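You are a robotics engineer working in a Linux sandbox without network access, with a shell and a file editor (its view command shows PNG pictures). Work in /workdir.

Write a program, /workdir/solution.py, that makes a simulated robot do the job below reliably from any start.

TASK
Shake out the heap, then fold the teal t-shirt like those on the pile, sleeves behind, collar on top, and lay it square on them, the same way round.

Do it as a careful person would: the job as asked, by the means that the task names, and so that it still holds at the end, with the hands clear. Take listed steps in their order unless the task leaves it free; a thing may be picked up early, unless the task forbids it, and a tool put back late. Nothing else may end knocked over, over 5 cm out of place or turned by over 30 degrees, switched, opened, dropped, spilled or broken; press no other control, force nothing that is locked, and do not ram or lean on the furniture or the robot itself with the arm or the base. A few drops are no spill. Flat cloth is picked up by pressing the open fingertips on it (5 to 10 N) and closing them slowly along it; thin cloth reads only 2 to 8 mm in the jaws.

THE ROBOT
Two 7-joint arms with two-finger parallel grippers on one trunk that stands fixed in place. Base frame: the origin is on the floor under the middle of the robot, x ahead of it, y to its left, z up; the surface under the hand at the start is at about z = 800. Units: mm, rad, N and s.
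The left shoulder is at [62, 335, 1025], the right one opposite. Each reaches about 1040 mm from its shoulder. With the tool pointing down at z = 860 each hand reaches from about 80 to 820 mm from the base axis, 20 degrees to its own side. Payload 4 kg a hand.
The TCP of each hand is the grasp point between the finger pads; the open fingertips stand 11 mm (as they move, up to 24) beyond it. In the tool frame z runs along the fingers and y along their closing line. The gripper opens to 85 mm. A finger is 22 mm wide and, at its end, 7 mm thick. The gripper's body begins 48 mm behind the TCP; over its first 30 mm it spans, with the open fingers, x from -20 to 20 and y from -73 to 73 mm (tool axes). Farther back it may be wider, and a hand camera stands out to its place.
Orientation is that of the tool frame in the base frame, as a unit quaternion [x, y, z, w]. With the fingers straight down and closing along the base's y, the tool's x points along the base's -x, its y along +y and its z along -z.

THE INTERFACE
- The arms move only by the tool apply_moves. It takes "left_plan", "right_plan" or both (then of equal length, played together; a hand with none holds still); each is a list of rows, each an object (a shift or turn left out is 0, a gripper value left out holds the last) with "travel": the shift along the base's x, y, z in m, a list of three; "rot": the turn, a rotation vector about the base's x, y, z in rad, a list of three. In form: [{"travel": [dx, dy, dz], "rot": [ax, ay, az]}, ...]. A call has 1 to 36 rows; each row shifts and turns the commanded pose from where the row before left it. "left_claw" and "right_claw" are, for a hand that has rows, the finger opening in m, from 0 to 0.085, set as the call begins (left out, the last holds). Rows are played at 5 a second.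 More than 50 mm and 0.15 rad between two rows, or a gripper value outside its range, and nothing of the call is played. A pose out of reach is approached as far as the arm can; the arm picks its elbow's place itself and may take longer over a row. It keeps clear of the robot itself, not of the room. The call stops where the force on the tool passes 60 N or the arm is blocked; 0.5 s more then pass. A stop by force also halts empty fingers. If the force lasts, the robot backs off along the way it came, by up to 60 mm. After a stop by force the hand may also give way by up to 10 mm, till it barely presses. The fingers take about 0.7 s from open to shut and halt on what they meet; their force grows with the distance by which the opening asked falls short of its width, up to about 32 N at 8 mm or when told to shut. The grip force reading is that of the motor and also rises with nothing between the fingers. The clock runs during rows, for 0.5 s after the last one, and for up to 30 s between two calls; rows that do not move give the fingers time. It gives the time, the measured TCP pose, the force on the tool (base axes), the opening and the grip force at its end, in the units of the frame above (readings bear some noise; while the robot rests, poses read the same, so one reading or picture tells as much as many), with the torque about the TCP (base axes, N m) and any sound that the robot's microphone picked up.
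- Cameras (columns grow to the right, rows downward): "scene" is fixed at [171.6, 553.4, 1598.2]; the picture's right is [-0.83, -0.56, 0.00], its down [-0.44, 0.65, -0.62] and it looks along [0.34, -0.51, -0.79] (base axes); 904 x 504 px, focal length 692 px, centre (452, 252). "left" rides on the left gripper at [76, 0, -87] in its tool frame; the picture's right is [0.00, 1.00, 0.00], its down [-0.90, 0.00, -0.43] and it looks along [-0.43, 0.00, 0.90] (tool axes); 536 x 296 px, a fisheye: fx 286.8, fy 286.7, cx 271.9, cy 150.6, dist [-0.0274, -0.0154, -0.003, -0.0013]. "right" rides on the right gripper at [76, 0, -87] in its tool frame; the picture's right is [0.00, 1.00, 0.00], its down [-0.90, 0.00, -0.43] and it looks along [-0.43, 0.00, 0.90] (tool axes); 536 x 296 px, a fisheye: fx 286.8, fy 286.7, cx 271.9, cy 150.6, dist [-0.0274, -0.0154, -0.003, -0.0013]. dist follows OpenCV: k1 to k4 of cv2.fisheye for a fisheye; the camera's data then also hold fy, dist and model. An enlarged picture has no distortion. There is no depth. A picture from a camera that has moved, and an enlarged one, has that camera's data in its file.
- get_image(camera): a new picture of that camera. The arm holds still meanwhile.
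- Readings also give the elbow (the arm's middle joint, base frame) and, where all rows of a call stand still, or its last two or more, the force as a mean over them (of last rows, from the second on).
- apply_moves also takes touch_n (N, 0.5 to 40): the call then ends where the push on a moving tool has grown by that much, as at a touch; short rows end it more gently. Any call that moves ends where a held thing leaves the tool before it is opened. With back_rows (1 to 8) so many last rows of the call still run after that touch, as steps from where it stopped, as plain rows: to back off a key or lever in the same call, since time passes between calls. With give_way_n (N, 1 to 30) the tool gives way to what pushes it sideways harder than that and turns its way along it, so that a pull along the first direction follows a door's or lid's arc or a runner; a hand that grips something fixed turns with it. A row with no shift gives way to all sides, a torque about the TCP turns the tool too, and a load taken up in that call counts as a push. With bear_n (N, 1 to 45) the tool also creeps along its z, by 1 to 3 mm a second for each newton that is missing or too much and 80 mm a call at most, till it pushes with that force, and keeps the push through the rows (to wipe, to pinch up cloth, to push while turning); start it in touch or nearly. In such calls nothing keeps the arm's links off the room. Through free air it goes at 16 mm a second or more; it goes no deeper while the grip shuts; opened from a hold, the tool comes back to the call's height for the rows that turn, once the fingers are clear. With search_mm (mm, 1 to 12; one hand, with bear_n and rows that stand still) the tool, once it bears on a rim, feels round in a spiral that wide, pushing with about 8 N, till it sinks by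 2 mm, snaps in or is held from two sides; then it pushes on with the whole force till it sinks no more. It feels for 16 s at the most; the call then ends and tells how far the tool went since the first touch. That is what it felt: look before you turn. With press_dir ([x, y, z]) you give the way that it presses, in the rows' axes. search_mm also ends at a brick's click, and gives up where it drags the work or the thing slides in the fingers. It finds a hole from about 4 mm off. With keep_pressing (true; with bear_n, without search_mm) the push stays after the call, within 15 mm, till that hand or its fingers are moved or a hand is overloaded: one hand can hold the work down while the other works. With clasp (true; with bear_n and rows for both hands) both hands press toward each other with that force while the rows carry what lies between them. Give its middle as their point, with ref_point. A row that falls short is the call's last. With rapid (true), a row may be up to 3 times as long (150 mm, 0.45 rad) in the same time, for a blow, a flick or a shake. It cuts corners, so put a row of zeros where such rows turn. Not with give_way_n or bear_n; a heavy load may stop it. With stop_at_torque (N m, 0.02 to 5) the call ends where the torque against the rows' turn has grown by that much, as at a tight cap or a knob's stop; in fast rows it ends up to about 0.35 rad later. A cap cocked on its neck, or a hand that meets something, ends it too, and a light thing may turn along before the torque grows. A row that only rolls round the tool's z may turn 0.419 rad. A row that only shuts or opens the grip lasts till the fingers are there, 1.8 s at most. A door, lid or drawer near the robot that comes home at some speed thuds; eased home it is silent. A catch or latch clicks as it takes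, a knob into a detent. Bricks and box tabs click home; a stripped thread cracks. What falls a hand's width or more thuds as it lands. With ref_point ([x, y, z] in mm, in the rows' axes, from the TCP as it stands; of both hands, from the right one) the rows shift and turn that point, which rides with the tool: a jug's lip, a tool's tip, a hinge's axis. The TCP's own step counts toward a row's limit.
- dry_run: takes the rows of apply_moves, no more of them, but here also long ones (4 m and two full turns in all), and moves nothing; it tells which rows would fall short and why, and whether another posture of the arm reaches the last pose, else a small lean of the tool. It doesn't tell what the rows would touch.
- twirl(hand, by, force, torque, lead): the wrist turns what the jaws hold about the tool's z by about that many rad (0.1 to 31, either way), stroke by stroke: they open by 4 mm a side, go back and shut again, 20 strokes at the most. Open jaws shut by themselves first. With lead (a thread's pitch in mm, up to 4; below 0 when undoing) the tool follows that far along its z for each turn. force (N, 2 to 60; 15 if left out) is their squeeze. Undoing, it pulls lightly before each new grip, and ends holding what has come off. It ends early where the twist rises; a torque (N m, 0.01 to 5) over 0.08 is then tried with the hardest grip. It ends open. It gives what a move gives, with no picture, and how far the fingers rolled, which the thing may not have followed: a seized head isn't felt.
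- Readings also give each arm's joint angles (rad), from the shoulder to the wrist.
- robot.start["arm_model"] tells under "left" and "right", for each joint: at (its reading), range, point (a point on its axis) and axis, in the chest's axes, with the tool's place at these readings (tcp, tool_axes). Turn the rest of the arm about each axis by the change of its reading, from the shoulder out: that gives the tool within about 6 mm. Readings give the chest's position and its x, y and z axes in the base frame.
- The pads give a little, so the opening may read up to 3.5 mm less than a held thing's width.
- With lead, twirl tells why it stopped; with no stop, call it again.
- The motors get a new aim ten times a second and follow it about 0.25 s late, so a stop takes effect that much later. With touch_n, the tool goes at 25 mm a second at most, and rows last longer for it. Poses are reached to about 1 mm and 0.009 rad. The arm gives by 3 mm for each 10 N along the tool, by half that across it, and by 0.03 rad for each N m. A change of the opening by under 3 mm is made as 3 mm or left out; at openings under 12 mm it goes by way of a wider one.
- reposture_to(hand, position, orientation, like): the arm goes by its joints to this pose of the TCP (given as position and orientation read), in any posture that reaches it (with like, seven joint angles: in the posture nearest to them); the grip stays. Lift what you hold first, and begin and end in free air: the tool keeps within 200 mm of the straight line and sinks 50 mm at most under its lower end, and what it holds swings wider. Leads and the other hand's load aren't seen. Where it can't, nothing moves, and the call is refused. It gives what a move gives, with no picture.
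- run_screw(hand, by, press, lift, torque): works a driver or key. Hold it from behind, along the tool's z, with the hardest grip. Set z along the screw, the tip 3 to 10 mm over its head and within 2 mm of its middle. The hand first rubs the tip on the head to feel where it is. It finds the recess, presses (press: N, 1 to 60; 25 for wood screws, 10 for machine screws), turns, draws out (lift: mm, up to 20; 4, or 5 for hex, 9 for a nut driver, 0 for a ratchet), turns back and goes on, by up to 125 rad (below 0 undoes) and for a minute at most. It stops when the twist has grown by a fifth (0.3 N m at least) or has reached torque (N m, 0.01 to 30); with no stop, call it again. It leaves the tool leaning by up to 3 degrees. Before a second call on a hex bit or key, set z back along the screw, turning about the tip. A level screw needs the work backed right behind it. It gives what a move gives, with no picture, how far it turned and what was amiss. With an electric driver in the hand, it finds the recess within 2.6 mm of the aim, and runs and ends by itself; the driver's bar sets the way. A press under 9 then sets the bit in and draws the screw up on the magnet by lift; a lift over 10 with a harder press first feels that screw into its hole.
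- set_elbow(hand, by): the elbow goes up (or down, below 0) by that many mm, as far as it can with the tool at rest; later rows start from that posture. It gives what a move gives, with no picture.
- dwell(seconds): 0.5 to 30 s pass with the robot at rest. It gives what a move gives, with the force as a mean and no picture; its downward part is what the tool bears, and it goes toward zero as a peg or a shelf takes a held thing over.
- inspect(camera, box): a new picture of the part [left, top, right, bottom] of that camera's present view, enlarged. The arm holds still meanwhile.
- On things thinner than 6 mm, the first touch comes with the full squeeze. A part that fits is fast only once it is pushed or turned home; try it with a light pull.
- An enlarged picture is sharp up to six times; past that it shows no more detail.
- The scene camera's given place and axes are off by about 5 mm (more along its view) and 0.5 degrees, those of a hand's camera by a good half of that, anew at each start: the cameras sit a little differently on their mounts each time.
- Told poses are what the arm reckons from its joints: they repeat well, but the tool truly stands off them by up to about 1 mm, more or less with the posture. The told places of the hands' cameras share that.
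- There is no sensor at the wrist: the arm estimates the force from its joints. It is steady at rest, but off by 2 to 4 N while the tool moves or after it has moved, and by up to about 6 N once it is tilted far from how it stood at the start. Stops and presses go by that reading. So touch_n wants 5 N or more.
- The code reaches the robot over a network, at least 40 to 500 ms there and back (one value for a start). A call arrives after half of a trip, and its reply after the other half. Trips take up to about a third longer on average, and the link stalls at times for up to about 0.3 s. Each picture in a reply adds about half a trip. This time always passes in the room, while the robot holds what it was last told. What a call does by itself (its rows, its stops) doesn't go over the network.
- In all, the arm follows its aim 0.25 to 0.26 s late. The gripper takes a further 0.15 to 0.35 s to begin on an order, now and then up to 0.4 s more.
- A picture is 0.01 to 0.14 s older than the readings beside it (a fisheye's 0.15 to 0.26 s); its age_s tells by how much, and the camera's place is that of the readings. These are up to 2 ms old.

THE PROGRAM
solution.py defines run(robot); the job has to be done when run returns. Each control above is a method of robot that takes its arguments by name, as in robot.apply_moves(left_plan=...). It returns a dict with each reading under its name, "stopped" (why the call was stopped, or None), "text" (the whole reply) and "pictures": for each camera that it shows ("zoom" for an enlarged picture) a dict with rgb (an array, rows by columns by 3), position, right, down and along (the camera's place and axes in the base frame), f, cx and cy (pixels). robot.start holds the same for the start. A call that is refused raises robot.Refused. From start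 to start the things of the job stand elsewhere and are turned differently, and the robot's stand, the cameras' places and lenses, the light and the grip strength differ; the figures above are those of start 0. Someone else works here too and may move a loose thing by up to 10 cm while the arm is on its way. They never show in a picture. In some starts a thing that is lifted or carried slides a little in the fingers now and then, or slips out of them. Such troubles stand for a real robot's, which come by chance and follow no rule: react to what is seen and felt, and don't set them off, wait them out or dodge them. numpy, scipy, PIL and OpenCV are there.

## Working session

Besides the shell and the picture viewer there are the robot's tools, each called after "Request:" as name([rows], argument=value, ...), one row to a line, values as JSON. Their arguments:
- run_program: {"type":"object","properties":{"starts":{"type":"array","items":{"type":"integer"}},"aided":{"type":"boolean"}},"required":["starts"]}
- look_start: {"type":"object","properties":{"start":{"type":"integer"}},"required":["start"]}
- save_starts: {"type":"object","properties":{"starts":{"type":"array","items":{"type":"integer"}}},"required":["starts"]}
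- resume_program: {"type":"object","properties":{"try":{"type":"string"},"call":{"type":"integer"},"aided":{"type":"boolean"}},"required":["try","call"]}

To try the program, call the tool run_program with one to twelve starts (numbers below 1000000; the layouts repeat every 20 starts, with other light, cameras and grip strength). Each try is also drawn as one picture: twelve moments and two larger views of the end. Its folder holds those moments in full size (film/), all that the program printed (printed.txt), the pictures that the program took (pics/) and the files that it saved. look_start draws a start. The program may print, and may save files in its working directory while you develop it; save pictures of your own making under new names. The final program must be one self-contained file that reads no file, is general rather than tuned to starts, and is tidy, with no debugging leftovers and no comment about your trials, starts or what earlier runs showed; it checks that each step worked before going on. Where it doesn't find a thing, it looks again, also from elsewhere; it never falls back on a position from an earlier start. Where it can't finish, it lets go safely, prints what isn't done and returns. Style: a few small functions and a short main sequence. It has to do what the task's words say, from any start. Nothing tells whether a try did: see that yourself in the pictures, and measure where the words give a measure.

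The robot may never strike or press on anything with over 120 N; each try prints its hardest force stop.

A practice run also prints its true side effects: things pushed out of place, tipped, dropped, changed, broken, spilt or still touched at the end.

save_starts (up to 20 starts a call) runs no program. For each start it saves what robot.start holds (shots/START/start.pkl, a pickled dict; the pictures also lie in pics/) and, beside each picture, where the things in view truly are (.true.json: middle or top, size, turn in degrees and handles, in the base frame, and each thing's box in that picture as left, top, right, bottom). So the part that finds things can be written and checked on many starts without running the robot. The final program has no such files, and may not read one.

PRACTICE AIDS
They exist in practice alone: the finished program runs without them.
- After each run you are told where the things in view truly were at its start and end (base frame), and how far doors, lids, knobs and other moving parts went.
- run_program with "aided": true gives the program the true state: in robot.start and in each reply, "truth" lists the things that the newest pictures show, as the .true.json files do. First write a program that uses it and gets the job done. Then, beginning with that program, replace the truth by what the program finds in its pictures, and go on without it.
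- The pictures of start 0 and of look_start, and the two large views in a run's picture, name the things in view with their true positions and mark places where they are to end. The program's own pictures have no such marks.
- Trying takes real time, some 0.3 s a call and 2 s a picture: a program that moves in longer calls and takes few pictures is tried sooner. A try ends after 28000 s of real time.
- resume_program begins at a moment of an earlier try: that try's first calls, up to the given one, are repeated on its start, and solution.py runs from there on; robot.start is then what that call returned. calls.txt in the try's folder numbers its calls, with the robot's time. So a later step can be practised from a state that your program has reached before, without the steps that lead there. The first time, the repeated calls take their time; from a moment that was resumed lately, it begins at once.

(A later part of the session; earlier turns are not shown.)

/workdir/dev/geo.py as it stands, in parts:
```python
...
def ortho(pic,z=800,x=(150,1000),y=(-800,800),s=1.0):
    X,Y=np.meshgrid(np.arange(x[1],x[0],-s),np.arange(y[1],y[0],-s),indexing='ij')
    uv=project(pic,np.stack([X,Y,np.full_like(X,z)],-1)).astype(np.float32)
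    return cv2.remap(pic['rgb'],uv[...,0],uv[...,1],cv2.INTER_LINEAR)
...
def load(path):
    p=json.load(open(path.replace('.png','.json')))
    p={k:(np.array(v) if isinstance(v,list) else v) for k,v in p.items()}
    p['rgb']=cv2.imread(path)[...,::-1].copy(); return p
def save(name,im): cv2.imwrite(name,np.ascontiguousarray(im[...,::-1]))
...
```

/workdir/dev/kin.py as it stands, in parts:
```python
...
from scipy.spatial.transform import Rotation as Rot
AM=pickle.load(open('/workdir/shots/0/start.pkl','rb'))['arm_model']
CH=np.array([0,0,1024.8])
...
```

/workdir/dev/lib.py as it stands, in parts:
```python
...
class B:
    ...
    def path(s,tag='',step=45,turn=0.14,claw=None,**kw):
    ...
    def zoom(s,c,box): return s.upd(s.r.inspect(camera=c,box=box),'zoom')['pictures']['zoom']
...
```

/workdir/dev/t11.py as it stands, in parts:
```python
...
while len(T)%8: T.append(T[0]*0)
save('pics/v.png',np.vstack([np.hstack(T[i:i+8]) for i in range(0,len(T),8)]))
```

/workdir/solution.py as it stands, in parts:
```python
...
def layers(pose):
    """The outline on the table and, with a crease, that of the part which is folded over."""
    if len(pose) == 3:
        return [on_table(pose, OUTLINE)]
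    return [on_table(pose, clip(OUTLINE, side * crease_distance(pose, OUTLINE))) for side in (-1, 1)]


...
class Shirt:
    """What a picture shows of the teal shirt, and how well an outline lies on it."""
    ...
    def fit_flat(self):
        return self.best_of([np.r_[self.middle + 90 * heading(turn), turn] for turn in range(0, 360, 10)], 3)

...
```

```bash
cd /workdir && grep -n 'fold_hem\|STRIP\|^HEM\|BUNDLE\|find_pile\|pick_up\|lay_on' runs/014_start5/log.txt | cut -c1-220; grep -n -A3 '#10[3-6] ' runs/014_start5/log.txt | cut -c1-200; sed -n 85,95p runs/014_start5/calls.txt | cut -c1-120
```

```text
162:STRIP [526.  82. 265.] [433. 189.] 0.935
165:#83 t=180.5 w=1388 apply_m pinch<fold_hem L[628, 399, 806, 0, 0, -5] f[1, 0, 2] o40.0 R[491, 406, 815, 48, 14, 17] f[-2, 1, 0] o40.0  
167:#84 t=182.3 w=1406 apply_m pinch<fold_hem L[628, 399, 803, 0, 0, -6] f[-2, 1, 7] o40.0 R[492, 407, 811, 48, 14, 17] f[-2, -1, 6] o40.3  
171:HEM [341. 336.] 4.1 3.7
172:#86 t=188.2 w=1480 apply_m fold_over<fold_hem L[596, 60, 817, 0, 0, -6] f[-2, 1, 1] o4.1 R[461, 72, 822, 18, 18, 17] f[1, 0, 1] o3.3  
182:#92 t=195.4 w=1527 inspect close_view<fold_hem L[392, 229, 1311, 25, 0, 0] f[0, 0, 2] o85.1 R[379, -250, 1180, 25, 0, 0] f[-2, -1, -2] o85.1  
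184:BUNDLE [526.  92. 265.] [224. 188.] 0.912
185:#93 t=196.7 w=1529 apply_m reach<find_pile L[392, 230, 1311, 25, 0, 0] f[-1, -1, 0] o85.1 R[380, -180, 1180, 25, 0, 0] f[-1, -2, 1] o85.1  
187:#95 t=197.8 w=1532 inspect picture<find_pile L[392, 230, 1311, 25, 0, 0] f[0, -1, 0] o85.1 R[380, -181, 1180, 25, 0, 0] f[-1, -2, 1] o85.1  
189:#96 t=199.6 w=1534 apply_m reach<find_pile L[392, 230, 1311, 25, 0, 0] f[0, 0, 1] o85.1 R[381, -320, 1180, 25, 0, 0] f[-2, 1, 0] o85.1  
191:#98 t=200.7 w=1537 inspect picture<find_pile L[392, 229, 1311, 25, 0, 0] f[0, 0, 0] o85.1 R[380, -320, 1180, 25, 0, 0] f[-1, 1, 0] o85.1  
196:#100 t=206.2 w=1559 apply_m pinch<pick_up L[472, 200, 830, 26, -2, -5] f[1, 0, 0] o50.3 R[618, 197, 826, 17, 5, 15] f[-2, 0, 0] o50.0  
198:#101 t=208.6 w=1587 apply_m pinch<pick_up L[472, 199, 809, 26, -3, -5] f[0, -1, 8] o50.7 R[619, 197, 805, 18, 5, 15] f[-1, -2, 10] o50.7  
203:#103 t=214.4 w=1676 apply_m carry_pair<pick_up L[433, 40, 1116, 20, -15, -5] f[1, 0, -2] o7.0 R[577, 36, 1111, 12, 9, 15] f[-1, 0, 0] o5.9  
206:#104 t=214.4 w=1679 get_ima debug_view<pick_up L[433, 40, 1116, 20, -15, -5] f[1, 0, -2] o7.0 R[577, 36, 1111, 12, 9, 15] f[-1, 0, 0] o5.9  
208:#105 t=220.8 w=1756 apply_m carry_pair<lay_on_pile L[575, -148, 1116, 17, -16, -95] f[0, -2, 0] o6.7 R[573, -294, 1116, 0, 0, -75] f[-1, 1, -1] o5.5  
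210:#106 t=224.4 w=1873 apply_m carry_pair<lay_on_pile L[350, -142, 867, 1, -1, -95] f[-1, 2, 5] o6.7 R[347, -290, 866, 0, 1, -75] f[2, -5, -1] o5.5  
212:#107 t=226.5 w=1930 apply_m lay_on_pile<fold_and_stack L[351, -142, 868, 1, -2, -95] f[0, 2, -1] o31.8 R[347, -289, 866, 0, 1, -75] f[1, -4, 0] o32.6  
214:#108 t=227.3 w=1950 apply_m let_go<lay_on_pile L[351, -142, 868, 1, -2, -95] f[0, 2, -2] o31.8 R[347, -289, 866, 0, 1, -75] f[1, -4, 0] o32.6  
216:#109 t=228.3 w=1967 apply_m let_go<lay_on_pile L[352, -141, 937, -1, 0, -96] f[-1, 9, -1] o31.8 R[347, -291, 935, 0, 1, -76] f[0, -8, -4] o32.6  
203:#103 t=214.4 w=1676 apply_m carry_pair<pick_up L[433, 40, 1116, 20, -15, -5] f[1, 0, -2] o7.0 R[577, 36, 1111, 12, 9, 15] f[-1, 0, 0] o5.9  
204-      q [-0.0, 0.1, -0.8, 1.6, 0.1, 1.0, -0.6] [0.5, 0.6, -0.3, 0.8, 0.2, 1.5, -0.4]
205-LIFTED 7.0 5.9
206:#104 t=214.4 w=1679 get_ima debug_view<pick_up L[433, 40, 1116, 20, -15, -5] f[1, 0, -2] o7.0 R[577, 36, 1111, 12, 9, 15] f[-1, 0, 0] o5.9  
207-   TRUTH {'own_corners': [[423.0, 24.0, 942.0], [522.0, -3.0, 964.0], [480.0, 34.0, 999.0], [521.0, 10.0, 997.0]], 'neck': [483.0, 41.0, 915.0], 'lies_open': 0.1, 'top_z': 1140.0, 'corners': [[409
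208:#105 t=220.8 w=1756 apply_m carry_pair<lay_on_pile L[575, -148, 1116, 17, -16, -95] f[0, -2, 0] o6.7 R[573, -294, 1116, 0, 0, -75] f[-1, 1, -1] o5.5  
209-      q [0.5, 0.8, -0.8, 0.7, 0.7, 1.4, 0.7] [0.1, 0.5, 0.0, 0.9, -0.0, 1.8, -1.4]
210:#106 t=224.4 w=1873 apply_m carry_pair<lay_on_pile L[350, -142, 867, 1, -1, -95] f[-1, 2, 5] o6.7 R[347, -290, 866, 0, 1, -75] f[2, -5, -1] o5.5  
211-      q [0.6, 0.8, -0.8, 1.3, 0.6, 1.2, 0.2] [0.1, 0.2, -0.0, 2.2, -0.0, 0.7, -1.4]
212-#107 t=226.5 w=1930 apply_m lay_on_pile<fold_and_stack L[351, -142, 868, 1, -2, -95] f[0, 2, -1] o31.8 R[347, -289, 866, 0, 1, -75] f[1, -4, 0] o32.6  
213-      q [0.6, 0.8, -0.8, 1.4, 0.6, 1.2, 0.2] [0.1, 0.2, -0.0, 2.2, -0.0, 0.7, -1.4]
85 183.8 s apply_moves
86 188.2 s apply_moves
87 189.4 s apply_moves
88 191.2 s apply_moves
89 194.3 s apply_moves
90 195.4 s dwell
91 195.5 s inspect
92 195.7 s inspect
93 196.7 s apply_moves
94 197.8 s dwell
95 197.9 s inspect
```

```bash
cd /workdir && python - <<'E'
import sys,glob,os,pickle; sys.path.insert(0,'dev')
from geo import *
print([j['range'] for j in pickle.load(open('shots/0/start.pkl','rb'))['arm_model']['left']['joints']] if 'joints' in pickle.load(open('shots/0/start.pkl','rb'))['arm_model']['left'] else pickle.load(open('shots/0/start.pkl','rb'))['arm_model']['left'])
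R=[[],[]]
for s in (1,3,4,5,6,7,8,19):
    fs=sorted(glob.glob(f'runs/014_start{s}/pics/*zoom.png'))
    for r,f,y in ((0,fs[-6],(-50,440)),(1,fs[-4],(-50,240))):
        im=ortho(load(f),808,x=(390,660),y=y,s=1.1 if r==0 else 0.65).copy()
        cv2.putText(im,str(s),(5,20),0,0.7,(255,255,255),2); R[r].append(im)
A=np.vstack([np.hstack(R[0][i:i+4]) for i in (0,4)]); B=np.vstack([np.hstack(R[1][i:i+4]) for i in (0,4)])
w=min(A.shape[1],B.shape[1]); save('pics/v.png',np.vstack([A[:,:w],B[:,:w]]))
E
```

```text
{'at': [0.34941, 0.26669, 0.81873, 1.40534, -0.19199, 1.55073, -2.68693], 'range': [[-3.05433, 3.05433], [-2.19911, 2.19911], [-3.05433, 3.05433], [0.03491, 2.53073], [-3.05433, 3.05433], [-2.04204, 2.04204], [-3.05433, 3.05433]], 'point': [[60.0, 330.0, -128.4], [61.8, 335.0, 0.0], [116.1, 322.1, 202.9], [170.9, 297.4, 404.7], [360.9, 383.4, 399.6], [456.1, 429.8, 397.6], [456.2, 430.0, 230.1]], 'axis': [[0.0, 0.0, -1.0], [0.3423, 0.9396, 0.0], [0.2476, -0.0902, 0.9647], [-0.428, 0.883, 0.1925], [0.8981, 0.4394, -0.0186], [-0.4394, 0.8983, 0.0018], [0.0005, 0.0022, -1.0]], 'slides': [False, False, False, False, False, False, False], 'tcp': [456.3, 430.3, 88.1], 'tool_axes': [[-1.0, -0.0003, -0.0005], [-0.0003, 1.0, 0.0022], [0.0005, 0.0022, -1.0]]}
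```

View /workdir/pics/v.png

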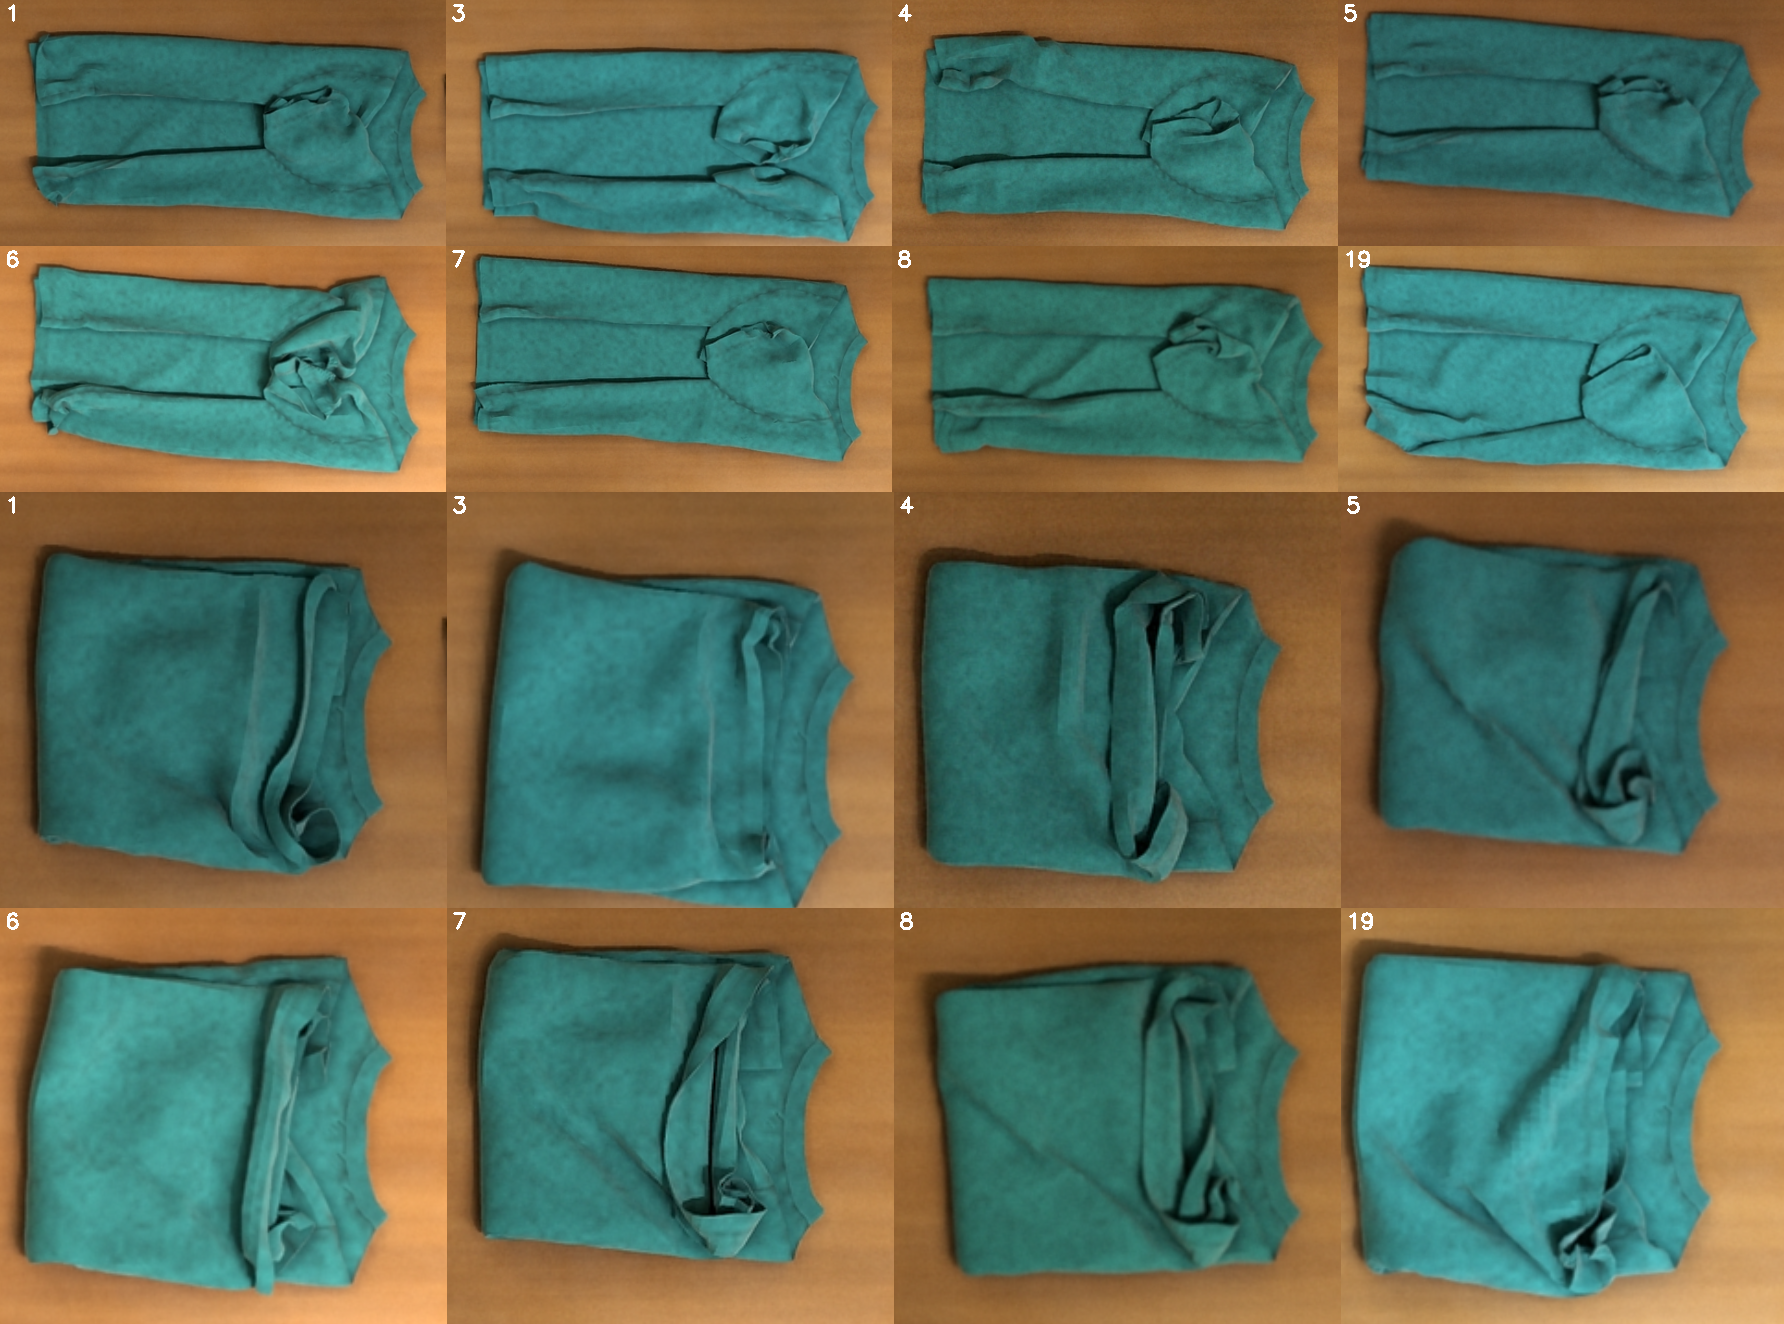

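```bash
cd /workdir && python - <<'E'
import sys,glob,os,pickle; sys.path.insert(0,'dev'); sys.path.insert(0,'.')
from geo import *
import solution as S
T=[]
for s in (1,4,5,7,8,19):
    fs=sorted(glob.glob(f'runs/014_start{s}/pics/*zoom.png'))
    f0,f1,f2=fs[-11],fs[-9],fs[-7]
    x,y,sc=(270,800),(-60,480),0.9
    im=ortho(load(f1),805,x=x,y=y,s=sc).copy()
    for f,col in ((f0,(255,0,0)),(f2,(255,255,0))):
        sh=S.Shirt(load(f)); e=sh.edge
        cv2.polylines(im,[np.stack([(y[1]-e[:,1])/sc,(x[1]-e[:,0])/sc],1).astype(np.int32)],True,col,1)
    sh=S.Shirt(load(f0)); p=sh.fit_flat(); e=S.layers(p)[0]
    cv2.polylines(im,[np.stack([(y[1]-e[:,1])/sc,(x[1]-e[:,0])/sc],1).astype(np.int32)],True,(255,255,255),1)
    cv2.putText(im,str(s),(5,20),0,0.7,(255,255,255),2); T.append(im)
save('pics/v.png',np.vstack([np.hstack(T[i:i+3]) for i in (0,3)]))
E
grep 'fold_side\|fold_over' runs/014_start19/log.txt | cut -c1-190
```

```text
#74 t=166.9 w=1396 apply_m pinch<fold_side L[696, 358, 807, 0, 0, -92] f[-2, 0, 0] o40.0 R[753, 86, 813, 7, 35, 78] f[-1, 0, 2] o40.4  
#75 t=168.7 w=1414 apply_m pinch<fold_side L[697, 359, 801, 0, 0, -92] f[-3, -1, 6] o40.4 R[754, 86, 807, 7, 35, 78] f[2, -1, 5] o40.8  
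#77 t=174.2 w=1484 apply_m fold_over<fold_side L[604, 362, 807, 8, 0, -92] f[0, 0, 1] o3.2 R[528, 94, 814, 0, 0, 78] f[1, 2, 2] o2.0  
#78 t=176.3 w=1508 apply_m let_go<fold_over L[604, 362, 808, 8, 0, -92] f[0, 0, 0] o28.0 R[528, 94, 814, 0, 0, 78] f[0, 2, 2] o28.0  
#79 t=177.3 w=1517 apply_m let_go<fold_over L[604, 363, 879, 8, 0, -92] f[-2, 1, 0] o28.0 R[527, 94, 884, 0, 0, 78] f[0, 1, 3] o28.0  
#83 t=181.9 w=1531 inspect close_view<fold_sides L[391, 230, 1309, 25, 0, 0] f[-2, 0, 2] o85.2 R[382, -250, 1180, 25, 0, 0] f[0, 1, 3] o85.2  
#85 t=187.3 w=1540 apply_m pinch<fold_side L[423, 385, 809, 1, 10, -94] f[-1, -1, 1] o40.0 R[314, 111, 807, 0, 0, 86] f[0, 2, 3] o40.0  
#86 t=189.2 w=1555 apply_m pinch<fold_side L[423, 385, 804, 1, 10, -94] f[-2, 0, 6] o40.0 R[314, 112, 802, 0, 0, 86] f[-2, 1, 6] o40.0  
#88 t=194.2 w=1621 apply_m fold_over<fold_side L[474, 381, 813, 0, 0, -94] f[-2, 0, 2] o2.4 R[538, 94, 809, 4, 4, 86] f[1, 0, 3] o2.8  
#89 t=195.6 w=1640 apply_m let_go<fold_over L[474, 381, 813, 0, 0, -94] f[-2, 0, 2] o28.4 R[538, 94, 809, 4, 4, 86] f[1, 1, 3] o27.6  
#90 t=196.6 w=1650 apply_m let_go<fold_over L[474, 381, 883, 0, 0, -94] f[-2, 0, -2] o28.4 R[538, 94, 879, 4, 4, 86] f[0, 2, 2] o27.6  
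#94 t=201.2 w=1660 inspect close_view<fold_sides L[391, 230, 1309, 25, 0, 0] f[-1, -1, 2] o85.2 R[381, -249, 1180, 25, 0, 0] f[-2, 3, 2] o85.2  
#99 t=214.8 w=1753 apply_m fold_over<fold_hem L[594, 64, 817, 0, 0, -4] f[-1, 0, 0] o3.2 R[439, 74, 824, 17, 19, 18] f[0, 3, 5] o2.0  
#100 t=217.2 w=1776 apply_m let_go<fold_over L[594, 64, 817, 0, 0, -4] f[0, 0, 0] o28.4 R[439, 73, 823, 17, 19, 18] f[-1, 2, 5] o27.6  
#101 t=219.0 w=1790 apply_m let_go<fold_over L[594, 64, 886, 0, 0, -4] f[-3, -1, 1] o28.4 R[439, 74, 892, 18, 19, 18] f[0, 0, 2] o28.0  
```

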